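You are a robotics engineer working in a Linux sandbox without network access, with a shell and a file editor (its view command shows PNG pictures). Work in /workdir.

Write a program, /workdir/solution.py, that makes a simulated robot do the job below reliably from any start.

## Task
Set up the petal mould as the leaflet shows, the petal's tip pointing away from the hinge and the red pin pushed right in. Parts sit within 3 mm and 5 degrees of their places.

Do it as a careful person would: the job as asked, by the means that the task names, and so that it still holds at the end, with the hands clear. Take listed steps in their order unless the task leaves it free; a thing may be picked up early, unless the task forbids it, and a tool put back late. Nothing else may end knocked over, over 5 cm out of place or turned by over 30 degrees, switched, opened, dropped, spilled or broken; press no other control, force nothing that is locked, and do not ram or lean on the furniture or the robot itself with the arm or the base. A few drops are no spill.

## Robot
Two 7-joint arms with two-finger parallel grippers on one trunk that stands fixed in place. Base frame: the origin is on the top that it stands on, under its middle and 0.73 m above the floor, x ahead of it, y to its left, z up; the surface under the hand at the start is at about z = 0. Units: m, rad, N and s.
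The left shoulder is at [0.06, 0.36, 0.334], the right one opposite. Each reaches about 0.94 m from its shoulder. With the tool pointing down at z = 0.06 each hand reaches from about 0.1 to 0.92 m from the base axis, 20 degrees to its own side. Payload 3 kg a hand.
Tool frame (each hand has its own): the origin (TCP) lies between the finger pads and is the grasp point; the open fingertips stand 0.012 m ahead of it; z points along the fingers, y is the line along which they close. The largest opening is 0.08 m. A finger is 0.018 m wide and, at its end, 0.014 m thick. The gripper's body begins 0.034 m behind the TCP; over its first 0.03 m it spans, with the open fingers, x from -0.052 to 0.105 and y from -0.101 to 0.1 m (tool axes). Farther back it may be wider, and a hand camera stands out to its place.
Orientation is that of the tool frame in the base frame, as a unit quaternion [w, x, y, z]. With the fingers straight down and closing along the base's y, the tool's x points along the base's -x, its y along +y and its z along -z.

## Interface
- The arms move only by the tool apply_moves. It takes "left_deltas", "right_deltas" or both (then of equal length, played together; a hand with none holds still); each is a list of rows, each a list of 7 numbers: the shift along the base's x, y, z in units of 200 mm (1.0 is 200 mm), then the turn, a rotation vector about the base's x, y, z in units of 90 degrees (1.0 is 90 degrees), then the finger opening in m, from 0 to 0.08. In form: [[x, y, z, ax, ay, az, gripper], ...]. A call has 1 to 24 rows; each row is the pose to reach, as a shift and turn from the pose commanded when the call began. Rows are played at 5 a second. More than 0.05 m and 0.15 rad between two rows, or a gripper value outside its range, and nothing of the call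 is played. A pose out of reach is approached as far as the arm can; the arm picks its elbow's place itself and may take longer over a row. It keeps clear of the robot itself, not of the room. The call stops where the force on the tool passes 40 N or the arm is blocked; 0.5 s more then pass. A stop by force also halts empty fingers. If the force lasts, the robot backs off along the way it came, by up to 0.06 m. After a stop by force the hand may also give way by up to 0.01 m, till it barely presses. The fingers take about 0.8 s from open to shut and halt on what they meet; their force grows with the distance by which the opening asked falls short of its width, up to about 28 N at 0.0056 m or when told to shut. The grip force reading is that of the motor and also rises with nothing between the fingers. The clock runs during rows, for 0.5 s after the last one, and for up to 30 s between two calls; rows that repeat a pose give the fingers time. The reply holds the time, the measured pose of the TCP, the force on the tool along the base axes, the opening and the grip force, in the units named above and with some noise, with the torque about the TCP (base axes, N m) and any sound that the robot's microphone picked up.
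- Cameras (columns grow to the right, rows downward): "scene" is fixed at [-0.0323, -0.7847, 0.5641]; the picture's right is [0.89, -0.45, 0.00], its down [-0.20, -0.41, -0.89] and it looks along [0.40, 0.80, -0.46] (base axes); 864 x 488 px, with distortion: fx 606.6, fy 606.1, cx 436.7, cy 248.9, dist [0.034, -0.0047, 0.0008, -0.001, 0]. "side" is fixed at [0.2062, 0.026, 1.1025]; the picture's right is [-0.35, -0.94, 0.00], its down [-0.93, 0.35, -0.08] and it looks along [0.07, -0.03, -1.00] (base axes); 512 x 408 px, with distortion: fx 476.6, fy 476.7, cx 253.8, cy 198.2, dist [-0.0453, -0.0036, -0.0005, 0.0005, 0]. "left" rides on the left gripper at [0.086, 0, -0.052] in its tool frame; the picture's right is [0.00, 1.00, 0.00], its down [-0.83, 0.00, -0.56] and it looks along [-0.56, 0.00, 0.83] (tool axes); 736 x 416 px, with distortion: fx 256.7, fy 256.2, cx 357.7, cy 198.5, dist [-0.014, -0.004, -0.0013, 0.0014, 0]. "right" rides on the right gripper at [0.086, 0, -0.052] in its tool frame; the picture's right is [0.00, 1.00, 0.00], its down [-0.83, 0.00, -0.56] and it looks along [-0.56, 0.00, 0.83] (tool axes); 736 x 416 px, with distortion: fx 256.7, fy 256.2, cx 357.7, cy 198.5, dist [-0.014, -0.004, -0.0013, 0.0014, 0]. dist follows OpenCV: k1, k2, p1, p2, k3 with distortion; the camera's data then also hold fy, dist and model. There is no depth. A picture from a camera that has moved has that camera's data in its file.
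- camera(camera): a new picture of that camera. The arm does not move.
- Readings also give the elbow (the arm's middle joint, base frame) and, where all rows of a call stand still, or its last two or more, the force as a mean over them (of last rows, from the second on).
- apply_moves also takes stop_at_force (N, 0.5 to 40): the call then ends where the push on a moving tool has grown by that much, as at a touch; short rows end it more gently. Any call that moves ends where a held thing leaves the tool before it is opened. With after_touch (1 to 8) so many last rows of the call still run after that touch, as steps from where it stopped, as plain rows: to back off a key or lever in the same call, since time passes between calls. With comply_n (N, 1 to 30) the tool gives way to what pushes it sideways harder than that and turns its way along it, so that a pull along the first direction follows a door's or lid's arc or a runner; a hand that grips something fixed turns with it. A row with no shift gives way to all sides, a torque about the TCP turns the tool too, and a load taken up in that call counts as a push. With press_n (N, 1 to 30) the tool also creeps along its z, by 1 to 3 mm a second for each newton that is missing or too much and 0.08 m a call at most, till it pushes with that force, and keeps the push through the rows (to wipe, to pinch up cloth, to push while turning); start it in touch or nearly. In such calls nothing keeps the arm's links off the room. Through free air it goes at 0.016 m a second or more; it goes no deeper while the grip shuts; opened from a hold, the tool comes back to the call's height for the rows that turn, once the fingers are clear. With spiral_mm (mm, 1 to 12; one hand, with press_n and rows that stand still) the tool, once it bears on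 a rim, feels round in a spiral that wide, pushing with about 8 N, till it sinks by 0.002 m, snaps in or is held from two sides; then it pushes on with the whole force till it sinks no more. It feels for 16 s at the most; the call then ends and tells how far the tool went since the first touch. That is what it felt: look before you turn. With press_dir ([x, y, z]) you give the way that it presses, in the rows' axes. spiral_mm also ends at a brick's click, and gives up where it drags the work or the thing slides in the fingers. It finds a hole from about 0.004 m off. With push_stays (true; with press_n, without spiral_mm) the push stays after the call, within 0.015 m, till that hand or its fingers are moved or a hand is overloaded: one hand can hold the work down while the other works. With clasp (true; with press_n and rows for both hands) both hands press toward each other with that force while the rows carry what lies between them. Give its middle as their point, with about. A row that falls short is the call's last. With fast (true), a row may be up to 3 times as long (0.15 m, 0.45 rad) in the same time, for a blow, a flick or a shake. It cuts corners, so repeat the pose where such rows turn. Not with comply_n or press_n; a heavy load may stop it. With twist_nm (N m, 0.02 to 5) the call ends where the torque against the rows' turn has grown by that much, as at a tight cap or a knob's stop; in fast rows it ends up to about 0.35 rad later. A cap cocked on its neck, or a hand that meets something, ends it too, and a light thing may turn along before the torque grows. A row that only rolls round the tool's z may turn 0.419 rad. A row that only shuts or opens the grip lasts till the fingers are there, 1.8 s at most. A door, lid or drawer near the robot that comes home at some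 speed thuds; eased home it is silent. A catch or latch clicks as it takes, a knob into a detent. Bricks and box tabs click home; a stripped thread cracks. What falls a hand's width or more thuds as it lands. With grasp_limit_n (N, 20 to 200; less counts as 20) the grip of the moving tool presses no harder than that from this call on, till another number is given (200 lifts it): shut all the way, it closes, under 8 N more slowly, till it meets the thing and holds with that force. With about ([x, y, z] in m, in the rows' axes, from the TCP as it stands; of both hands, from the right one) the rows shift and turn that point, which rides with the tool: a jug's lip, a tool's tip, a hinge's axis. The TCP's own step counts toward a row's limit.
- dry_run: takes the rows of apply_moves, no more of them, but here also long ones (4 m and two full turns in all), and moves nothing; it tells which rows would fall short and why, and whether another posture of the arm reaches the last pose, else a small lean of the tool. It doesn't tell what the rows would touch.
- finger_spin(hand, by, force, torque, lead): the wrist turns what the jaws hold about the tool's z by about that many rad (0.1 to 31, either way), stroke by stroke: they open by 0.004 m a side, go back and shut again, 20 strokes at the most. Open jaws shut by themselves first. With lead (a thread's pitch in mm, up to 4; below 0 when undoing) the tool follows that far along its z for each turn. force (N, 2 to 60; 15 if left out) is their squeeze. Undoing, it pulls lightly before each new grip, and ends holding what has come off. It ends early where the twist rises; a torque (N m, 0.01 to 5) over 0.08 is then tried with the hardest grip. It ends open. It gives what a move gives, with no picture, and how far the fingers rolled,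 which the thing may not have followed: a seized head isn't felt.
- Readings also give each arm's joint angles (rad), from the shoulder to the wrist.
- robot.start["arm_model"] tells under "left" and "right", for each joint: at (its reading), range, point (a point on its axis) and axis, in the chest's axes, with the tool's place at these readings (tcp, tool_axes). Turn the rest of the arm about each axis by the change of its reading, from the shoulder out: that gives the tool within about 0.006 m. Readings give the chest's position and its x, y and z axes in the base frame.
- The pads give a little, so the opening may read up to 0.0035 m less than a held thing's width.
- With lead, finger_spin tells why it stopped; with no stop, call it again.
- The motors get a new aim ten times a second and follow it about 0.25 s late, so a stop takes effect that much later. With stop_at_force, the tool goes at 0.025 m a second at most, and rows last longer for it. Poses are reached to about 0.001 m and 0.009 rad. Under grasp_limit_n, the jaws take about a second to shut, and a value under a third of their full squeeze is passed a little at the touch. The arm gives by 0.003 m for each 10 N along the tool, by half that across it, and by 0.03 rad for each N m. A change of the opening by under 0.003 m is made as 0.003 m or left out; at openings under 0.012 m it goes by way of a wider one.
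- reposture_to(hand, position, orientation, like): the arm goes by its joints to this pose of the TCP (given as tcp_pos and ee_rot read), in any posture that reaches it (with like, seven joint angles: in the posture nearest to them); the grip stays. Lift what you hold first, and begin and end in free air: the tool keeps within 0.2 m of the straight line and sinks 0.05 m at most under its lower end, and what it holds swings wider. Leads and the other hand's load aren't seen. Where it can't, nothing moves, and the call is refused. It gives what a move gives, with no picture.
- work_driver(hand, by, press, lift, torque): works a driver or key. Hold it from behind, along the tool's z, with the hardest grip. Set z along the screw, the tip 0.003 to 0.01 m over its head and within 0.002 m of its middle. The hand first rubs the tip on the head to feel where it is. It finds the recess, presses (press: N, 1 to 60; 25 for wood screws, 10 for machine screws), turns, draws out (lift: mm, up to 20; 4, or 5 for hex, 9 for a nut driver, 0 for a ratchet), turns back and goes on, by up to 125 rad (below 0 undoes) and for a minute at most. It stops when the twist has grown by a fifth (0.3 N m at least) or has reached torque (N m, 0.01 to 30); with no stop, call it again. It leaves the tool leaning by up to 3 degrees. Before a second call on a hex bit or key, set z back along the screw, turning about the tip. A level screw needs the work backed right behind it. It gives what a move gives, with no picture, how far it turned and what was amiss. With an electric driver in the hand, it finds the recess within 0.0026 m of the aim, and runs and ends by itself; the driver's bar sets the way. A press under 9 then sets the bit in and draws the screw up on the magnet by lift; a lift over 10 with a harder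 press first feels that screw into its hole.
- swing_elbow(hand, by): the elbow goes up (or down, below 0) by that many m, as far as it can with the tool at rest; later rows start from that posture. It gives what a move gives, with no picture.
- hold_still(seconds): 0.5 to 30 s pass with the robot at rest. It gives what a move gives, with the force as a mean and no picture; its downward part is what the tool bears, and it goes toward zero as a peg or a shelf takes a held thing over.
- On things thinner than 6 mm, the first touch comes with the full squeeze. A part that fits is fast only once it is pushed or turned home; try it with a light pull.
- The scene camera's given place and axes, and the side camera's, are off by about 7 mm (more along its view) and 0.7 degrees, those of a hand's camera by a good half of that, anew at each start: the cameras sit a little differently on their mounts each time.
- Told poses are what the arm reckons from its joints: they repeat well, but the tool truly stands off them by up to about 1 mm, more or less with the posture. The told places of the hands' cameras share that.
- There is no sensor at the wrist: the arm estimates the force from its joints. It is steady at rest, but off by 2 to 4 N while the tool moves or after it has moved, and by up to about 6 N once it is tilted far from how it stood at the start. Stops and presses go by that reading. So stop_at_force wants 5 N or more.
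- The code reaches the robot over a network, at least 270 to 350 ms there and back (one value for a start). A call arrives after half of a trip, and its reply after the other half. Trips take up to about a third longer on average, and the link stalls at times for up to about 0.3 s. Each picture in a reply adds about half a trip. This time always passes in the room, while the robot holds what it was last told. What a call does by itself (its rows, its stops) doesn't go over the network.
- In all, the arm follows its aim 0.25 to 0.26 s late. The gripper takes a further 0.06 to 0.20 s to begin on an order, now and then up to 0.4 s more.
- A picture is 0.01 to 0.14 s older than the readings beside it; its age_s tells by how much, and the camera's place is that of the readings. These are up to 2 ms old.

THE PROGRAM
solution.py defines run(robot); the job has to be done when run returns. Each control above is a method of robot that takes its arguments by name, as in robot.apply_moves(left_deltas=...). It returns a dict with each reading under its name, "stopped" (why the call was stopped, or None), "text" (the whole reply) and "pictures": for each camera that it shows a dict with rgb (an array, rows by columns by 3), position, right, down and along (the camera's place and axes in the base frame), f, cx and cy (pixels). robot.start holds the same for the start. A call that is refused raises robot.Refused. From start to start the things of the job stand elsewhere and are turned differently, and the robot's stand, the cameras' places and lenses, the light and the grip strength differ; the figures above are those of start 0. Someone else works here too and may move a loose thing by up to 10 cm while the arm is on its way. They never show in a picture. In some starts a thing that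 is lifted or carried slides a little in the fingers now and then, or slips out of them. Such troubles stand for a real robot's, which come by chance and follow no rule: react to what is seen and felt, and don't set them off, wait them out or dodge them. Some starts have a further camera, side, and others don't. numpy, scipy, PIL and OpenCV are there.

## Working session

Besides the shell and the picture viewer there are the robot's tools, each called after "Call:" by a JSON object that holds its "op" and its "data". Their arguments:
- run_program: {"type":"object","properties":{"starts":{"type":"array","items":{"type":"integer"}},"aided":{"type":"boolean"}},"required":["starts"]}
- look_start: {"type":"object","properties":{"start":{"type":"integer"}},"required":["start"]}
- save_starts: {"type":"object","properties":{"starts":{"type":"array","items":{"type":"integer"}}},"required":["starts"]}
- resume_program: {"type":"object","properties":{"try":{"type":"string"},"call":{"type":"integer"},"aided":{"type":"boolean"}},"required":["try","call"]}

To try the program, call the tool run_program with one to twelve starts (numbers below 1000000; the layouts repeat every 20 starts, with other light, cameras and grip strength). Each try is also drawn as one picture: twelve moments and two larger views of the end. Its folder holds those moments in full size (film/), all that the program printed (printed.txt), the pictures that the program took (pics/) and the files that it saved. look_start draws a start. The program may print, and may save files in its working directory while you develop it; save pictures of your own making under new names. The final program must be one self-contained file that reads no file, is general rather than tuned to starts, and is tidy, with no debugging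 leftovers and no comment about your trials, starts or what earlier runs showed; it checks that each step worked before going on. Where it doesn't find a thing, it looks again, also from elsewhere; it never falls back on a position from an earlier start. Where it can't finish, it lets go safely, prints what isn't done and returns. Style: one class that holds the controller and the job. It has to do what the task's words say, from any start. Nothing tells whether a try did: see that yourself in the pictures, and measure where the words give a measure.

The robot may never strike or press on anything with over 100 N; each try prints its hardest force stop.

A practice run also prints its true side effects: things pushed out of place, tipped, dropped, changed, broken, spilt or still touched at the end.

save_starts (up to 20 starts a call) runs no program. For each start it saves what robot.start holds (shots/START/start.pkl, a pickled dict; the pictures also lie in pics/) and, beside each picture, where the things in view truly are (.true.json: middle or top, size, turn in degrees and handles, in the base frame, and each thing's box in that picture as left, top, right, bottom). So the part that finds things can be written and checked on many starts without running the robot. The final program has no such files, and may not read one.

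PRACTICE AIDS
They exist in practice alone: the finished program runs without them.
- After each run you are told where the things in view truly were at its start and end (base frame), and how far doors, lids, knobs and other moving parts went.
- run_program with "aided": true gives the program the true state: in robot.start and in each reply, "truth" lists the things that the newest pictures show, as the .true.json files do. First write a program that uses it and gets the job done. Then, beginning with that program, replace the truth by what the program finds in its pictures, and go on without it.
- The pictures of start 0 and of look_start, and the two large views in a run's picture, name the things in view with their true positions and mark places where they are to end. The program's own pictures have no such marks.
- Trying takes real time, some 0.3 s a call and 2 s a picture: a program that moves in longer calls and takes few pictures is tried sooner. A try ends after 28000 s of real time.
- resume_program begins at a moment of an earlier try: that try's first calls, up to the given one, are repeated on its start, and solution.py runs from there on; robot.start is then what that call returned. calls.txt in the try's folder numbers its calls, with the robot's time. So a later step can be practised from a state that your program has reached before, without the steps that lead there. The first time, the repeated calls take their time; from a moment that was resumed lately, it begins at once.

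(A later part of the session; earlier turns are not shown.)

```bash
cd /workdir && wc -l src/*.py && cat build.sh ev.sh lg.sh && cat src/a_geometry.py
```

```text
  283 src/a_geometry.py
  474 src/b_vision.py
 1086 src/c_job.py
 1843 total
#!/bin/bash
# build.sh [final | dev [RUN/stateN.pkl]] ; DROPS=p build.sh injects drops
cd /workdir
if [ "$1" = final ]; then
  cat src/a_geometry.py src/b_vision.py src/c_job.py | grep -v '#dev$' | sed 's/#final //' | python3 -c "
import sys,re
s=sys.stdin.read()
s=re.sub(r'\n{4,}','\n\n\n',s); s=re.sub(r'\n{3,}(    \S)',r'\n\n\1',s)
sys.stdout.write(s)" > solution.py
else cat src/a_geometry.py src/b_vision.py src/c_job.py > solution.py; fi
if [ -n "$2" ]; then sed -i "s#^RESUME = None#RESUME = '/workdir/runs/$2'#" solution.py; fi
if [ -n "$DROPS" ]; then sed -i "s#^DROPS = 0#DROPS = $DROPS#" solution.py; fi
python3 -m py_compile solution.py && wc -l solution.py
#!/bin/bash
# ev.sh RUN... : only the notable events
for r in "$@"; do for d in /workdir/runs/$r*; do echo "== $(basename $d)"; ./lg.sh $(basename $d) 2>/dev/null | awk '/ inspect /{ for(i=1;i<=NF;i++) if($i=="r" && $(i+1)<0.55) print; next} / short /{ gsub(/[][]/,""); if ($3>2) print; next} /left the tool|blocked|passed its|TEXT|aside|no way|refused|MOVED|pinched|NOTE|ROUGH| spot .* r 0\.[0-4]| check .* e 0\.[0-4]| held .* e 0\.[0-4]/' | sed -E 's/ err \[[^]]*\] F \[[^]]*\]//; s/; the commanded.*//; s/\.[0-9]([],])/\1/g; s/ e 0.* MOVED/ M/; s/\(the read.*//; s/(spot [a-z]+) [0-9]+/\1/; s/STOP row [0-9]+ +//' | grep -v "heard: thud" | awk '!(/ M$/ && $1<30)' | cut -c1-110; done; done
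#!/bin/bash
# lg.sh RUN [from] [to] : log without routine lines
f=$(ls -d /workdir/runs/$1* | head -1)/log.txt
awk -v a=${2:-0} -v b=${3:-99999} '{n=substr($1,2)+0} n>=a && n<=b' $f | grep -vE "^\[[0-9]+ [0-9]+s\]   move.*(q3 [-0-9.]+|;) $" | awk '!/ spot / || /MOVED/ || $(NF-6)<0.6' | grep -vE "base .* rank 0.00|hardest press|stops so far|head pan" | sed -E 's/, /,/g; s/rank/r/; s/ q7? .*stopped in/ STOP/; s/\((left|right) hand\): the//; s/np.float64//g; s/^\[([0-9]+) [0-9]+s\] +/\1 /; s/-0\.0([],])/0\1/g; s/\.0([],])/\1/g; s/^([0-9]+) (base|held|check) [0-9]+/\1 \2/' | cut -c1-170
"""Sets up the petal mould: grid, sieve, deckle, plunger, lever, hinge pin, weight.

Every part has a model of its edges. The models are fitted to the pictures of
the hand cameras, whose mounts are first calibrated on the mould's base.
Poses are 4 x 4 matrices in the robot's base frame. Models are written in mm,
with +X towards the petal's tip, the lever's peg or the pin's point.
"""
from functools import lru_cache, partial
from itertools import combinations, islice, product
from types import SimpleNamespace

import cv2
import numpy as np
from scipy.optimize import least_squares
from scipy.spatial import cKDTree
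from scipy.spatial.transform import Rotation

MM = 0.001
DEG = np.pi / 180
BOARD = 0.009       # height of the craft board's top over the table


# ---------------------------------------------------------------- poses

def pose(shift=(0, 0, 0), turn=(0, 0, 0)):
    out = np.eye(4)
    out[:3, :3] = cv2.Rodrigues(np.array(turn, float))[0]
    out[:3, 3] = shift
    return out


def yawed(angle, shift=(0, 0, 0)):
    return pose(shift, (0, 0, angle))


def inverse(frame):
    return np.linalg.inv(frame)


def carried(frame, points):
    return points @ frame[:3, :3].T + frame[:3, 3]


def lowest(points, frame):
    return carried(frame, points)[:, 2].min()


def raised(frame, height):
    return pose((0, 0, height)) @ frame


def turn_of(frame):
    return Rotation.from_matrix(frame[:3, :3]).as_rotvec()


def yaw_of(frame):
    return np.arctan2(frame[1, 0], frame[0, 0])


def tilt_of(frame):
    return np.arccos(np.clip(frame[2, 2], -1, 1))


def unrolled(frame):
    """The pose, turned about its X axis till its Y axis is level."""
    return frame @ pose(turn=(-np.arctan2(frame[2, 1], frame[2, 2]), 0, 0))


def wrapped(angle):
    return (angle + np.pi) % (2 * np.pi) - np.pi


def apart(a, b):
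    """Distance and angle between two poses."""
    return np.linalg.norm(a[:3, 3] - b[:3, 3]), np.linalg.norm(turn_of(inverse(a) @ b))


def near(a, b, distance, angle):
    gap, turn = apart(a, b)
    return gap < distance and turn < angle


def unit(vectors):
    return vectors / (np.linalg.norm(vectors, axis=-1, keepdims=True) + 1e-15)


def tool_pose(place, heading, lean=0.0):
    """Fingers down, the camera on the side of `heading`; `lean` lifts the camera."""
    return yawed(heading, place) @ pose(turn=(np.pi, 0, 0)) @ pose(turn=(0, lean, 0))


# ---------------------------------------------------------------- models

def circle(radius, middle=(0, 0), count=24):
    angles = np.arange(count) * 2 * np.pi / count
    return np.c_[np.cos(angles), np.sin(angles)] * radius + middle


def rectangle(x0, x1, y0, y1):
    return np.array([[x0, y0], [x1, y0], [x1, y1], [x0, y1]], float)


def lifted(outline, level, axis=2):
    return np.insert(np.array(outline, float), axis, level, axis=1)


def prism(outline, low, high, axis=2):
    return [lifted(outline, low, axis), lifted(outline, high, axis)]


def turned(profile, middle=(0, 0), axis=2, count=24):
    return [lifted(circle(radius, middle, count), level, axis) for level, radius in profile]


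def petal(grow=0.0):
    x = np.linspace(-55, 55, 12)
    half = np.array([10.1, 13.7, 16.7, 19.3, 20.8, 21.5, 21.0, 19.7, 17.2, 13.3, 8.4, 3.0])
    outline = np.vstack([np.c_[x, -half], np.c_[x, half][::-1]])
    along = unit(np.roll(outline, -1, 0) - outline)
    after = np.c_[along[:, 1], -along[:, 0]]
    before = np.roll(after, 1, 0)
    return outline + grow * (after + before) / (1 + (after * before).sum(1))[:, None]


def rounded_slab(length, width, height, radius):
    rings = []
    for level, start in ((radius, -90), (height - radius, 0)):
        for rise in (start + np.arange(0, 91, 30)) * DEG:
            r = radius * np.cos(rise) + 0.05
            outline = [(sx * (length / 2 - radius) + r * np.cos(a), sy * (width / 2 - radius) + r * np.sin(a))
                       for k, (sx, sy) in enumerate([(1, 1), (-1, 1), (-1, -1), (1, -1)])
                       for a in (90 * k + np.arange(0, 91, 30)) * DEG]
            rings.append(lifted(outline, level + radius * np.sin(rise)))
    return rings


def convex_solid(rings):
    """Bounding planes and edges (ends, normals of both faces) of a stack of rings."""
    rings = np.array(rings) * MM
    ahead = np.roll(rings, -1, 1)
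    sides = unit(np.cross(ahead[1:] - rings[:-1], rings[1:] - ahead[:-1]))
    sides *= np.sign((sides * (rings[1:] + ahead[:-1] - 2 * rings.mean((0, 1)))).sum())
    axis = unit(rings[-1].mean(0) - rings[0].mean(0))
    cap = np.tile(axis, (1, rings.shape[1], 1))
    faces = np.concatenate([-cap, sides, cap])
    edges = [(rings[i, j], ahead[i, j], faces[i, j], faces[i + 1, j]) for i, j in np.ndindex(rings.shape[:2])]
    edges += [(rings[i, j], rings[i + 1, j], sides[i, j - 1], sides[i, j]) for i, j in np.ndindex(sides.shape[:2])]
    normals = np.vstack([sides.reshape(-1, 3), -axis, axis])
    return (normals, (rings.reshape(-1, 3) @ normals.T).max(0)), edges


def model(solids, lines=(), paint=(), boxes=None, step=2.0, bore=None, rolls=False):
    """A thing: points along its edges, solids that hide, boxes that bump, spots of known colour.

    lines: (outline, normal) of holes and seams in a face. paint: (colour, spots).
    boxes: (x0, x1, y0, y1, z0, z1, corner radius); those of the solids if left out.
    bore: a solid that is cut out, so that one sees through it. rolls: it is round about its X axis.
    """
    planes, edges = [], []
    for rings in solids:
        bounds, more = convex_solid(rings)
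        planes.append(bounds)
        edges += more
    creases = len(edges)
    for outline, normal in lines:
        edges += [(a * MM, b * MM, normal, normal) for a, b in zip(outline, np.roll(outline, -1, 0))]
    start, end, face1, face2 = (np.array(column, float) for column in zip(*edges))
    counts = np.maximum(1, np.round(np.linalg.norm(end - start, axis=1) / (step * MM))).astype(int)
    edge = np.repeat(np.arange(len(edges)), counts)
    share = np.concatenate([(np.arange(n) + 0.5) / n for n in counts])
    points = start[edge] + share[:, None] * (end - start)[edge]
    exposed = sum((points @ n.T - d).max(1) < 0.2 * MM for n, d in planes) < 2
    edge, points = edge[exposed], points[exposed]
    if boxes is None:
        boxes = [np.r_[np.c_[np.vstack(r).min(0), np.vstack(r).max(0)].ravel(), 0] for r in solids]
    boxes = np.array(boxes, float) * MM
    sparse = points[np.unique(np.round(points / (5 * MM)), axis=0, return_index=True)[1]]
    return SimpleNamespace(
        points=points, along=unit(end - start)[edge], face1=face1[edge], face2=face2[edge],
        rounded=((face1 * face2).sum(1)[edge] > 0.84) & (edge < creases),
        planes=planes, bore=bore and convex_solid(bore)[0], rolls=rolls,
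        paint=[(colour, np.array(spots, float) * MM) for colour, spots in paint], sparse=sparse,
        box_middle=(boxes[:, 0:6:2] + boxes[:, 1:6:2]) / 2, box_half=(boxes[:, 1:6:2] - boxes[:, 0:6:2]) / 2,
        box_round=boxes[:, 6], reach=np.linalg.norm(points, axis=1).max())


def block(*boxes):
    return model([prism(rectangle(*box[:4]), *box[4:]) for box in boxes], step=6.0)


def spots(xs, ys, zs):
    return list(product(xs, ys, zs))


def base_model():
    solids, lines = [rounded_slab(260, 110, 14.4, 3.6)], []
    for a in (1, -1):
        for b in (1, -1):
            side = [(b * 28.6, 5), (b * 33.5, 5), (b * 33.5, 44), (b * 31, 44), (b * 28.6, 39.5)]
            end = [(5 + a * x, z) for x, z in ((70.6, 5), (75.7, 5), (75.7, 44), (73.1, 44), (70.6, 39.5))]
            solids += [prism(side, 5 + a * 46, 5 + a * 73, axis=0), prism(end, b * 12, b * 33.7, axis=1)]
        cheek = [(a * y, z) for y, z in ((8.7, 5), (16.6, 5), (16.6, 108), (11.6, 108), (8.7, 103.4))]
        solids += [prism(rectangle(5 + a * 48, 5 + a * 66, -30, 30), 5, 20), prism(cheek, -114.5, -82.9, axis=0)]
        lines.append((lifted(circle(4.4, (-99.7, 92), 16), a * 16.6, axis=1), (0, a, 0)))
    back = [(-121.8, 5), (-114.3, 5), (-114.3, 103), (-117.4, 108), (-121.8, 108)]
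    solids += [prism(back, -16.6, 16.6, axis=1), prism(rectangle(-115, -94.6, -10, 10), 5, 82)]
    return model(solids, lines, [("pale", spots((-120, -60, 0, 60, 100, 120), (-45, 45), (14.5,)))], step=3.0)


def leaflet_model():
    face = prism([(0, 2), (3, 0), (144, 261), (141, 263)], -210, 210, axis=1)
    steps = [(0.536 * z, 193, -210, 210, z, z + 15, 0) for z in range(0, 260, 15)]
    return model([face], [], [("pale", spots((3.5,), range(-200, 201, 40), (9,)))], steps, step=4.0)


def part_models():
    plate, up = rectangle(-70, 70, -28, 28), (0, 0, 1)
    slots = [(lifted(rectangle(x - 2.1, x + 2.1, -22, 22), 8), up) for x in np.arange(-6, 7) * 10.36]
    rim = np.arange(-60, 61, 20)
    return {
        "base": base_model(),
        "leaflet": leaflet_model(),
        "grid": model([prism(plate, 0, 8)], slots, [("black", spots(rim, (-25, 25), (8,)))]),
        "sieve": model([prism(plate, 0, 6)], [(lifted(rectangle(-64.2, 64.2, -22.4, 22.4), 6), up)],
                       [("brass", spots(rim, (-25.2, 25.2), (6,))), ("steel", spots(rim, (-12, 12), (6,)))]),
        "deckle": model([prism(plate, 0, 20)], [(lifted(petal(0.85), level), up) for level in (0, 17)],
                        [("beech", spots((-64, -45, 45, 64), (-22, 22), (20,)) + spots((-64, 64), (0,), (20,)))],
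                        bore=prism(petal(1.3), -1, 21)),
        "plunger": model([prism(petal(), 0, 24), turned([(10, 9), (48, 9)])], [],
                         [("purple", spots((-48, -35, -20, 20, 35), (-6, 6), (24,)) + [(47, 0, 24), (0, 0, 48)])],
                         [(-55, 55, -10, 10, 0, 24, 4), (-45, 40, -21, 21, 0, 24, 20), (-9, 9, -9, 9, 0, 48, 9)]),
        "lever": model([prism(rectangle(-106, 106, -8, 8), 0, 20),
                        turned([(10, 4), (39, 4), (42, 2.2)], (93, 0), count=16)],
                       [(lifted(circle(4.3, (-92, 10), 16), 8 * a, axis=1), (0, a, 0)) for a in (1, -1)],
                       [("brown", spots(np.arange(-100, 81, 15), (0,), (20,))),
                        ("steel", spots((93,), (0,), (28, 31, 34, 37)))]),
        "pin": model([turned([(-32, 7.5), (-30.9, 8.5), (-29.5, 9), (-12.6, 9)], axis=0),
                      turned([(-20, 4), (28, 4), (32, 1.3)], axis=0, count=16)], [],
                     [("red", spots((-26, -22, -18), (-5, 5), (2,))), ("steel", spots((0, 8, 14), (0,), (0,)))],
                     rolls=True),
        "weight": model([turned([(0, 22), (25.6, 22)], count=36)], [(lifted(circle(5.3, count=16), 25.6), up)],
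                        [("black", lifted(circle(14, count=10), 25.6))], [(-22, 22, -22, 22, 0, 26, 22)]),
    }


SHAPES = part_models()


def finger_boxes(opening):
    """Tip and shank of both fingers, in mm in the tool's frame."""
    half = opening / MM / 2
    return [(-x, x, side * (half + near), side * (half + far), z0, z1) for side in (1, -1)
            for x, near, far, z0, z1 in ((9.5, 0, 14.5, -8, 12), (11, 3, 21, -20, -8), (11, 8, 28, -36, -20))]


@lru_cache
def hand_model(opening):
    body, camera, wrist = (-52, 36, -102, 102, -110, -34), (30, 112, -20, 20, -95, -40), (-65, 65, -65, 65, -260, -110)
    return block(body, camera, wrist, *finger_boxes(opening))


def box_distance(shape, points):
    beyond = np.abs(points[:, None] - shape.box_middle) - shape.box_half
    plan = beyond[..., :2] + shape.box_round[:, None]
    across = np.linalg.norm(np.maximum(plan, 0), axis=2) + np.minimum(plan.max(2), 0) - shape.box_round
    both = np.stack([across, beyond[..., 2]], axis=2)
    return (np.linalg.norm(np.maximum(both, 0), axis=2) + np.minimum(both.max(2), 0)).min()


def clearance(shape, frame, things, enough=0.03):
    """Least gap between a posed shape and a list of (shape, pose), up to `enough`."""
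    gap = enough
    for other, where in things:
        between = inverse(where) @ frame
        if np.linalg.norm(between[:3, 3]) > shape.reach + other.reach + gap:
            continue
        for a, b, into in ((shape, other, between), (other, shape, inverse(between))):
            points = carried(into, a.sparse)
            low, high = (b.box_middle - b.box_half).min(0), (b.box_middle + b.box_half).max(0)
            points = points[((points > low - enough) & (points < high + enough)).all(1)]
            if len(points):
                gap = min(gap, box_distance(b, points))
    return gap
```

```bash
cd /workdir && cat src/b_vision.py
```

```text
# ---------------------------------------------------------------- vision

# Ranges of log(R/G), log(B/G) and log(G), with the board's blue at (-0.30, 0.31, 0).
COLOURS = {
    "pale": ((-0.10, 0.14), (-0.18, 0.10), (0.10, 2.0)),
    "black": ((-0.12, 0.14), (-0.15, 0.12), (-3.0, 0.05)),
    "steel": ((-0.14, 0.18), (-0.22, 0.16), (-0.8, 2.0)),
    "brass": ((0.02, 0.35), (-1.60, -0.15), (0.0, 2.0)),
    "bright": ((-0.10, 0.30), (-1.60, 0.10), (0.10, 2.0)),
    "beech": ((0.10, 0.34), (-0.55, -0.18), (-0.05, 1.2)),
    "brown": ((0.27, 0.60), (-0.55, -0.12), (-1.5, 0.25)),
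    "purple": ((0.35, 1.20), (0.22, 0.90), (-2.0, 0.6)),
    "red": ((0.62, 2.00), (-0.40, 0.15), (-2.0, 0.6)),
    "blue": ((-0.60, -0.16), (0.16, 0.60), (-1.2, 0.8)),
}
FOUND = 0.4         # least rank of a fit that counts as a sighting
PLAIN = 0.62        # rank of a sighting that leaves no doubt
NUDGES = np.array(spots((0, 3, -3), (0, 3, -3), (0,))) * MM     # fresh starts for a fit that may be one edge off
CELL = 0.0025       # grain of the plan in which things are searched for
PLAN_X, PLAN_Y = np.arange(0.10, 0.72, CELL), np.arange(-0.68, 0.72, CELL)


def slack_of(shift, turn):
    return np.r_[np.array(shift) * MM, np.array(turn) * DEG]


LYING = slack_of((6, 6, 0.3), (0.1, 0.1, 6))
TILTED = slack_of((4, 4, 4), (4, 4, 3))
ASKEW = slack_of((10, 10, 12), (12, 12, 8))
GRIPPED = slack_of((4, 0.7, 3), (0.5, 3, 0.7))
SEATED = slack_of((0.7, 0.7, 0.1), (0.05, 0.05, 0.7))


def looks(colour, height, outlines, yaws, levels=(0,), dip=0, doubts=(0,), pivot=0, tumbles=()):
    """How a thing looks from above: outlines at a height over its origin, which lies at one of the levels.

    dip: how far its X axis points down at any level but the first, which is where it belongs.
    doubts: turns about the pivot, a place on its X axis, that the outlines hardly tell apart.
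    tumbles: the poses, from its upright one, in which it can rest on its side.
    """
    about = pose((pivot * MM, 0, 0))
    return SimpleNamespace(colour=colour, height=height, outlines=outlines, yaws=yaws, levels=levels, tumbles=tumbles,
                           dip=pose(turn=(0, dip * DEG, 0)),
                           doubts=[about @ yawed(doubt * DEG) @ inverse(about) for doubt in doubts])


def on_its_side(width, height, yaws=(0,)):
    return [yawed(yaw * DEG) @ pose(np.array([0, side * height, width]) * MM / 2, (side * np.pi / 2, 0, 0))
            for yaw, side in product(yaws, (1, -1))]


PLATE, EITHER_WAY = rectangle(-70, 70, -28, 28), (0, 180)
LOOKS = {
    "base": looks("pale", 14.4, [rectangle(-130, 130, -55, 55)], range(0, 180, 5), doubts=EITHER_WAY),
    "leaflet": looks("pale", 2, [rectangle(1, 16, -210, 210)], np.arange(-30, 31, 1.5), levels=(-9,)),
    "plunger": looks("purple", 24, [petal()], range(0, 360, 8), doubts=EITHER_WAY, tumbles=on_its_side(43, 28)),
    "pin": looks("red", 0, [rectangle(-32, -13, -9, 9), rectangle(-12, 30, -4, 4)], range(0, 360, 5),
                 levels=(18, 7.4, -1.6), dip=7, doubts=(0, 6, -6), pivot=-22),
    "sieve": looks("bright", 6, [PLATE], range(0, 180, 6), levels=(10, 0), tumbles=on_its_side(56, 6)),
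    "grid": looks("black", 8, [PLATE], range(0, 180, 6), levels=(10, 0), tumbles=on_its_side(56, 8)),
    "weight": looks("black", 25.6, [circle(22)], [0], tumbles=on_its_side(44, 26, range(0, 180, 30))[::2]),
    "lever": looks("brown", 20, [rectangle(-106, 106, -8, 8)], range(0, 180, 3), doubts=EITHER_WAY,
                   tumbles=on_its_side(16, 20)),
    "deckle": looks("beech", 20, [PLATE, petal(1.5)], range(0, 360, 6), doubts=EITHER_WAY,
                    tumbles=on_its_side(56, 20)),
}


def blueness(rgb):
    return np.log(rgb[..., 2] ** 2 / rgb[..., 0] / rgb[..., 1])


def board_colour(rgb, known):
    """The board's colour in a picture, or the known one if it is out of sight. With none known, it is the bluest."""
    usual = np.percentile(blueness(rgb), 93) if known is None else blueness(known)
    board = np.abs(blueness(rgb) - usual) < 0.3
    return np.median(rgb[board], axis=0) if known is None or board.mean() > 0.04 else known


def make_view(picture, tool, opening, mount, board):
    """Prepares a hand camera's picture. `board` is the board's colour as this camera last showed it."""
    left, _, right = np.linalg.svd(np.column_stack([picture["right"], picture["down"], picture["along"]]))
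    told = pose(picture["position"])
    told[:3, :3] = left @ right
    rgb = picture["rgb"].astype(np.float32)
    soft = cv2.GaussianBlur(rgb, (0, 0), 0.9) + 4
    board = board_colour(soft, board)
    red, green, blue = np.log(soft / board).transpose(2, 0, 1)
    view = SimpleNamespace(
        told=told, tool=tool, camera=told @ mount, board=board,
        image=cv2.GaussianBlur(rgb, (0, 0), 0.6) * np.float32(88 / board[1]),
        tone=np.stack([red - green - 0.30, blue - green + 0.31, green], axis=2).astype(np.float32),
        focal=np.array([picture["f"], picture.get("fy", picture["f"])]),
        middle=np.array([picture["cx"], picture["cy"]]), dist=np.array(picture.get("dist", np.zeros(5))))
    hidden = np.ones(rgb.shape[:2], np.uint8)
    hidden[5:int(0.925 * len(rgb)), 5:-5] = 0
    for x0, x1, y0, y1, z0, z1 in finger_boxes(max(opening - 2 * MM, 0)):
        corners = np.array(spots((x0 - 1, x1 + 1), (y0, y1 + 3 * np.sign(y1)), (z0, z1 + 1.5))) * MM
        cv2.fillConvexPoly(hidden, cv2.convexHull(project(view, carried(view.tool, corners)).astype(np.int32)), 1)
    view.free = (1 - hidden).astype(np.float32)
    return view


def project(view, points, camera=None):
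    camera = view.camera if camera is None else camera
    local = (points - camera[:3, 3]) @ camera[:3, :3]
    flat = np.clip(local[..., :2] / np.maximum(local[..., 2:], 1e-4), -2, 2)
    x, y = flat[..., 0], flat[..., 1]
    k1, k2, p1, p2, k3 = view.dist
    r2 = x * x + y * y
    gain = 1 + r2 * (k1 + r2 * (k2 + r2 * k3))
    bent = np.stack([x * gain + 2 * p1 * x * y + p2 * (r2 + 2 * x * x),
                     y * gain + 2 * p2 * x * y + p1 * (r2 + 2 * y * y)], axis=-1)
    return bent * view.focal + view.middle


def sample(image, pixels, method=cv2.INTER_LINEAR):
    shape = pixels.shape[:-1] + image.shape[2:]
    if not pixels.size:
        return np.zeros(shape, np.float32)
    table = pixels.astype(np.float32).reshape(len(pixels), -1, 2)
    return cv2.remap(image, table, None, method).reshape(shape)


def likeness(tone, colour):
    low, high = np.array(COLOURS[colour], np.float32).T
    outside = np.maximum(low - tone, tone - high) / np.array([0.08, 0.08, 0.2], np.float32)
    return np.clip(1 - outside.max(-1), 0, 1)


def passage(planes, start, ray):
    """The shares of their length at which rays enter and leave a convex solid."""
    normals, offsets = planes
    slope = ray @ normals.T
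    cut = (offsets - 0.15 * MM - start @ normals.T) / np.where(np.abs(slope) < 1e-12, 1e-12, slope)
    return np.where(slope < 0, cut, 0).max(1), np.where(slope >= 0, cut, 1).min(1)


def in_sight(view, points, things):
    """Which points are in the picture and hidden neither by the hand nor by the things."""
    seen = sample(view.free, project(view, points)) > 0.99
    for shape, frame in things:
        index = np.flatnonzero(seen)
        into = inverse(frame)
        start = carried(into, points[index])
        ray = carried(into, view.camera[:3, 3]) - start
        for planes in shape.planes:
            enter, leave = passage(planes, start, ray)
            hidden = enter < leave
            if shape.bore:
                bore_enter, bore_leave = passage(shape.bore, start, ray)
                hidden &= (bore_enter > enter) | (bore_leave < leave)
            seen[index[hidden]] = False
    return seen


def shown_edges(view, shape, frame, others):
    """Indices of the edge points that show and have no parallel edge close by, and the share in sight."""
    sight = unit(carried(inverse(frame), view.camera[:3, 3]) - shape.points)
    a, b = (sight * shape.face1).sum(1), (sight * shape.face2).sum(1)
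    index = np.flatnonzero(np.where(shape.rounded, a * b < 0, np.maximum(a, b) > 0.05))
    facing = len(index)
    index = index[in_sight(view, carried(frame, shape.points[index]), [(shape, frame), *others])]
    share = len(index) / facing
    if len(index) > 1:
        pixels, along = edge_pixels(view, shape, frame, index)
        i, j = cKDTree(pixels).query_pairs(4.0, output_type="ndarray").T
        step = pixels[j] - pixels[i]
        spacing = np.abs(step[:, 0] * along[i, 1] - step[:, 1] * along[i, 0])
        crowded = (np.abs((along[i] * along[j]).sum(1)) > 0.9) & (spacing > 0.7) & (spacing < 2.2)
        index = np.delete(index, np.r_[i[crowded], j[crowded]])
    return index, share


def edge_pixels(view, shape, frame, index):
    pixels = project(view, carried(frame, shape.points[index]))
    ahead = project(view, carried(frame, shape.points[index] + 0.1 * MM * shape.along[index]))
    return pixels, unit(ahead - pixels)


def match_edges(view, shape, frame, index, span):
    """Finds the picture's edge across each model point: its pixel, normal, offset and strength.

    Span and offset count pixels, or thirds of a millimetre for points so near that a pixel is less.
    """
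    pixels, along = edge_pixels(view, shape, frame, index)
    depth = carried(inverse(view.camera) @ frame, shape.points[index])[:, 2:]
    zoom = np.maximum(1, view.focal[0] * MM / 3 / depth)
    across = np.c_[-along[:, 1], along[:, 0]] * zoom
    steps = np.arange(-span - 1, span + 1.01, 0.5)
    line = pixels[:, None] + steps[:, None] * across[:, None]
    profile = sum(sample(view.image, line + side * along[:, None], cv2.INTER_CUBIC) for side in (-1.2, 0, 1.2)) / 3
    slope = np.linalg.norm(profile[:, 2:] - profile[:, :-2], axis=2)
    inner, offsets = slope[:, 1:-1], steps[2:-2]
    peaks = (inner > slope[:, :-2]) & (inner >= slope[:, 2:])
    merit = np.where(peaks, np.sqrt(inner) * np.exp(-0.5 * (offsets / (0.7 * span)) ** 2) * (inner > 3), 0)
    best, rows = merit.argmax(1), np.arange(len(index))
    before, top, after = (slope[rows, best + k] for k in range(3))
    offset = offsets[best] + np.clip(0.25 * (before - after) / np.minimum(before - 2 * top + after, -1e-6), -0.5, 0.5)
    strength = np.clip((top - 2.5) / 6, 0, 1) * (merit.max(1) > 0)
    return pixels + offset[:, None] * across, across / zoom ** 2, offset, strength


def robust_step(residuals, size, weights, prior, scale):
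    """One robust least-squares solve; `prior` gives further, plain residuals."""
    def total(change):
        miss = residuals(change) / scale
        return np.r_[0.5 * weights * np.sign(miss) * np.sqrt(np.log1p(miss ** 2)), prior(change)]
    return least_squares(total, np.zeros(size), method="lm", x_scale=MM, max_nfev=12 * size).x


def misses(view, frame, points, found, across, camera=None):
    return ((project(view, carried(frame, points), camera) - found) * across).sum(1)


def fit(views, shape, start, slack, others=(), spans=(8, 5, 3, 2, 1.5), pivot=np.eye(4)):
    """Fits a shape to one or more views. `slack` is the start's uncertainty along and about the pivot's axes."""
    total = np.zeros(6)

    def placed(change):
        return start @ pivot @ pose(change[:3], change[3:]) @ inverse(pivot)

    for span in spans:
        frame, matches, weights = placed(total), [], []
        for view in views:
            index, _ = shown_edges(view, shape, frame, others)
            if len(index) >= 10:
                found, across, _, strength = match_edges(view, shape, frame, index, span)
                matches.append((view, shape.points[index], found, across))
                weights.append(strength)
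        if not matches:
            break

        def residuals(change):
            moved = placed(total + change)
            return np.concatenate([misses(view, moved, *match) for view, *match in matches])

        total = total + robust_step(residuals, 6, np.concatenate(weights), lambda change: (total + change) / slack,
                                    max(0.5, span / 3))
    frame = unrolled(placed(total)) if shape.rolls else placed(total)
    rank, edges, colour, share = np.mean([judge(view, shape, frame, others) for view in views], axis=0)
    result = SimpleNamespace(pose=frame, rank=rank, edges=edges, colour=colour, share=share)  #dev
    result.view = views[-1]  #dev
    return result  #dev
    #final return SimpleNamespace(pose=frame, rank=rank, edges=edges, colour=colour, share=share)


def judge(view, shape, frame, others=()):
    """How well a view bears out a pose, each from 0 to 1: in all, by edges, by colours, and the share in sight."""
    index, share = shown_edges(view, shape, frame, others)
    if len(index) < 10:
        return 0.0, 0.0, 0.0, share
    _, _, offset, strength = match_edges(view, shape, frame, index, 1.5)
    edges = (strength * np.exp(-0.5 * (offset / 0.8) ** 2)).mean()
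    votes = []
    for colour, places in shape.paint:
        places = carried(frame, places)
        places = places[in_sight(view, places, others)]
        votes.extend(likeness(sample(view.tone, project(view, places)), colour))
    colour = np.mean(votes) if votes else 0.7
    return edges * colour * share ** 0.25, edges, colour, share


def best_first(results):
    return sorted(results, key=lambda result: -result.rank)


def base_as_seen(views, around):
    """Where each view by itself puts the base, though the camera may sit well off its told place."""
    look, shape, slack, either_way = LOOKS["base"], SHAPES["base"], slack_of((6, 6, 6), (0.5, 0.5, 2)), ([], [])
    for view in views:
        places = [place for level in (0, 10, -10)
                  for place in likely_places(view, look, BOARD + level * MM, (), around)[:1]]
        for doubt, results in zip(look.doubts, either_way):
            starts = [start for place in [around] + places for start in (place, place @ yawed(np.pi))
                      if near(start, around @ doubt, np.inf, np.pi / 2)]
            results += best_first([fit([view], shape, start, slack, (), (10, 7, 5, 3, 2)) for start in starts])[:1]
    return [result.pose for result in max(either_way, key=lambda results: sum(result.rank for result in results))]


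def calibrate(views, around):
    """The camera's offset on its mount, the base's place on the board, and the worst view's edge score."""
    shape, slack = SHAPES["base"], np.r_[np.full(3, 4 * MM), np.full(3, 0.4 * DEG), 0.05, 0.05, 0.3]
    seen = base_as_seen(views, around)
    start = flattened(seen[1], (0,))

    def state(change):
        return pose(change[:3], change[3:6]), pose((change[6], change[7], 0)) @ start @ yawed(change[8])

    def stepped(total, frames, span):
        matches = []
        for view, frame in zip(views, frames):
            index, _ = shown_edges(view, shape, frame, ())
            matches.append((view, shape.points[index], *match_edges(view, shape, frame, index, span)))

        def residuals(change):
            offset, place = state(total + change)
            return np.concatenate([misses(view, place, *match[:3], view.told @ offset) for view, *match in matches])

        return total + robust_step(residuals, 9, 0.4 * np.concatenate([match[5] for match in matches]),
                                   lambda change: (total + change) / slack, max(0.5, span / 3))

    def mounted(total):
        mount, frame = state(total)
        for view in views:
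            view.camera = view.told @ mount
        return mount, frame

    def refined(total):
        for span in (4, 3, 2, 1.5, 1.5):
            total = stepped(total, [mounted(total)[1]] * len(views), span)
        mount, frame = mounted(total)
        return mount, frame, min(judge(view, shape, frame)[1] for view in views)

    rough = stepped(np.zeros(9), seen, 4)
    nudges = [np.r_[shift @ views[0].told[:3, :3], 0, 0, 0, shift[:2], 0] for shift in NUDGES]
    return max((refined(rough + nudge) for nudge in nudges), key=lambda result: result[2])


def plan_picture(view, xs, ys, height, colour, things):
    """The view laid flat on a level plane: likeness to a colour and the lie of its edges."""
    pixels = project(view, np.stack([*np.meshgrid(xs, ys), np.full((len(ys), len(xs)), height)], axis=2))
    free = view.free.copy()
    for shape, frame in things:
        corners = carried(frame, shape.sparse)
        corners = corners[carried(inverse(view.camera), corners)[:, 2] > 0.02]
        if len(corners) > 2:
            cv2.fillConvexPoly(free, cv2.convexHull(project(view, corners).astype(np.int32)), 0)
    valid = cv2.erode((sample(free, pixels) > 0.99).astype(np.float32), np.ones((3, 3)))
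    tone = sample(view.tone, pixels)
    dx, dy = (cv2.Sobel(tone, cv2.CV_32F, *order, scale=1 / 8) for order in ((1, 0), (0, 1)))
    energy = (dx * dx + dy * dy).sum(2) + 0.05 ** 2
    layers = [likeness(tone, colour), (dx * dx - dy * dy).sum(2) / energy, 2 * (dx * dy).sum(2) / energy]
    return np.stack(layers, axis=2) * valid[..., None]


def board_extent(views):
    """The least and the greatest (x, y) of the blue board."""
    blue = np.max([plan_picture(view, PLAN_X, PLAN_Y, BOARD, "blue", ())[..., 0] for view in views], axis=0)
    rows, columns = np.nonzero(cv2.erode(blue, np.ones((5, 5))) > 0.8)
    return np.percentile(np.c_[PLAN_X[columns], PLAN_Y[rows]], (0.3, 99.7), axis=0)


def stencil(outlines, yaw):
    """What plan_picture gives for the first outline filled with colour and edges along all of them."""
    outlines = [carried(yawed(yaw), lifted(o, 0))[:, :2] * MM / CELL for o in outlines]
    half = int(max(np.abs(o).max() for o in outlines)) + 5
    inside = np.zeros((2 * half + 1,) * 2, np.uint8)
    for outline, value in zip(outlines, (1, 0)):
        cv2.fillPoly(inside, [np.round((outline + half) * 16).astype(np.int32)], value, shift=4)
    around = cv2.dilate(inside, np.ones((7, 7))) - inside
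    layers = np.zeros(inside.shape + (3,), np.float32)
    layers[..., 0] = inside / inside.sum() - around / around.sum()
    count = 0
    for outline in outlines:
        for a, b in zip(outline, np.roll(outline, -1, 0)):
            angle = 2 * np.arctan2(a[0] - b[0], b[1] - a[1])
            for x, y in np.round(np.linspace(a, b, int(np.linalg.norm(b - a)) + 2)[:-1]).astype(int) + half:
                layers[y, x, 1:] += np.cos(angle), np.sin(angle)
                count += 1
    layers[..., 1:] /= count
    return layers


def likely_places(view, look, level, things, around=None):
    """The flat poses at which a thing's outlines match a view best, anywhere or around a pose."""
    xs, ys = PLAN_X, PLAN_Y
    if around is not None:
        radius = 0.12 + MM * np.abs(look.outlines[0]).max()
        xs, ys = (np.arange(middle - radius, middle + radius, CELL) for middle in around[:2, 3])
    layers = plan_picture(view, xs, ys, level + look.height * MM, look.colour, things)
    if layers[..., 0].sum() < 10:
        return []
    best, best_yaw = np.zeros((2, len(ys), len(xs)), np.float32)
    for yaw in np.array(look.yaws) * DEG:
        pattern = stencil(look.outlines, yaw)
        padded = cv2.copyMakeBorder(layers, *[len(pattern) // 2] * 4, cv2.BORDER_CONSTANT)
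        match = cv2.matchTemplate(padded, pattern, cv2.TM_CCORR)
        best_yaw[match > best] = yaw
        best = np.maximum(best, match)
    places = []
    while len(places) < 3 and best.max() > 0.4:
        row, column = np.unravel_index(best.argmax(), best.shape)
        places.append(yawed(best_yaw[row, column], (xs[column], ys[row], level)))
        cv2.circle(best, (int(column), int(row)), 6, 0, -1)
    return places


def flattened(frame, levels):
    level = min(levels, key=lambda level: abs(BOARD + level * MM - frame[2, 3]))
    return yawed(yaw_of(frame), (*frame[:2, 3], BOARD + level * MM))


def fit_loose(views, shape, start, slack, others):
    """A fit that may leave the level. It ranks lower, the more so if it sinks into something or hangs in the air."""
    result = fit(views, shape, start, slack, others)
    gap = min(lowest(shape.sparse, result.pose), clearance(shape, result.pose, others, 0.045)) / MM
    result.rank -= 0.1 + 0.02 * max(0, -3 - gap) + 0.01 * max(0, gap - 25)
    return result


def slid_fits(views, shape, results, others):
    """Fits from along the length of the best one, if that is poor: a long part's ends count little in a fit."""
    starts = [best.pose @ pose((shift * MM, 0, 0)) for best in best_first(results)[:1] if best.rank < 0.8
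              for shift in range(-27, 28, 6)]
    return [fit_loose(views, shape, start, TILTED, others) for start in starts]


def search(views, name, others, last, around, riders=()):
    """Fits of a thing that lies about on the board. riders: (shape, pose) of what sits on it."""
    look, shape = LOOKS[name], SHAPES[name]
    starts = [] if last is None else [flattened(last, look.levels)]
    for level in look.levels:
        starts += likely_places(views[-1], look, BOARD + level * MM, others, around)
    results = []
    for start, doubt in product(starts, look.doubts):
        astray = abs(start[2, 3] - BOARD - look.levels[0] * MM) > 3 * MM
        start = start @ doubt @ (look.dip if astray else np.eye(4))
        results.append(fit(views, shape, start, LYING, others + [(rider, start @ on) for rider, on in riders]))
        results[-1].rank -= 0.06 * astray
    if name in SEATS:
        starts = [result.pose for result in best_first(results)[:3]]
        if all(result.rank < 0.88 for result in results):
            starts += [start @ doubt @ tumble
                       for start, doubt, tumble in product(starts[:1], look.doubts, look.tumbles)]
        starts += [] if last is None else [last]
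        results += [fit_loose(views, shape, start, TILTED, others) for start in starts]
        results += slid_fits(views, shape, results, others)
    return results


def search_askew(views, name, others, around, base):
    """Fits of a part that lies at a slant, on its side, on top of the mould, or leaning on its guides."""
    look, shape = LOOKS[name], SHAPES[name]
    places = [place for level in (8, 28, 50, 75, 105)
              for place in likely_places(views[-1], look, BOARD + level * MM, (), around)[:2]]
    slants = [pose(turn=np.array(turn) * DEG) for turn in ((0, 0, 0), (20, 0, 0), (-20, 0, 0), (0, 14, 0), (0, -14, 0))]
    starts = [place @ doubt @ slant for place, doubt, slant in product(places, look.doubts, slants)]
    ledges = [pose(np.array([5, 48 * side, 14.4]) * MM, (25 * DEG * side, 0, 0)) for side in (1, -1)]
    starts += [base @ ledge @ tumble for ledge, tumble in product(ledges, look.tumbles)]
    rough = [fit(views, shape, start, ASKEW, others, (10, 6, 4)) for start in starts]
    shifts = [pose((0, share * shape.points[:, 1].max(), 0)) for share in np.linspace(-1, 1, 5)]
    starts = [flattened(place, (0,)) @ shift @ doubt @ tumble
              for place, shift, doubt, tumble in product(places[:3], shifts, look.doubts, look.tumbles)]
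    rough += [fit(views, shape, start, LYING, others, (10, 6, 4), inverse(start) @ pose(start[:3, 3]))
              for start in starts]
    results = [fit_loose(views, shape, result.pose, ASKEW, others) for result in best_first(rough)[:6]]
    return results + slid_fits(views, shape, results, others)


def rank_in_shade(result):
    """The rank of a fit right under the hand, whose shadow dulls the colours."""
    return result.edges * (1 + result.colour) / 2


def fit_gripped(view, shape, last, others):
    """Fits a part that is free to slide and to pitch in the fingers. `last` is its pose in the tool's frame."""
    def attempt(x, y, pitch, spans):
        start = view.tool @ pose((x * MM, y * MM, 0), (0, pitch * DEG, 0)) @ last
        return fit([view], shape, start, GRIPPED, others, spans, inverse(last))

    def worth(result):
        gap, turn = apart(view.tool, result.pose @ inverse(last))
        return rank_in_shade(result) * result.share ** 0.25 - 0.004 * (gap / MM + turn / DEG)

    results = [attempt(0, 0, 0, (8, 5, 3, 2, 1.5))]
    if results[0].edges < 0.75 or not near(view.tool, results[0].pose @ inverse(last), 2 * MM, 2 * DEG):
        rough = [attempt(*start, (10, 6, 4)) for start in product((0, 5, -5), (1, -1), (0, 4, -4, 9, -9))]
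        for result in sorted(rough, key=worth)[-4:]:
            held = inverse(view.tool) @ result.pose
            results.append(fit([view], shape, result.pose, GRIPPED, others, (5, 3, 2, 1.5), inverse(held)))
    return max(results, key=worth)
```

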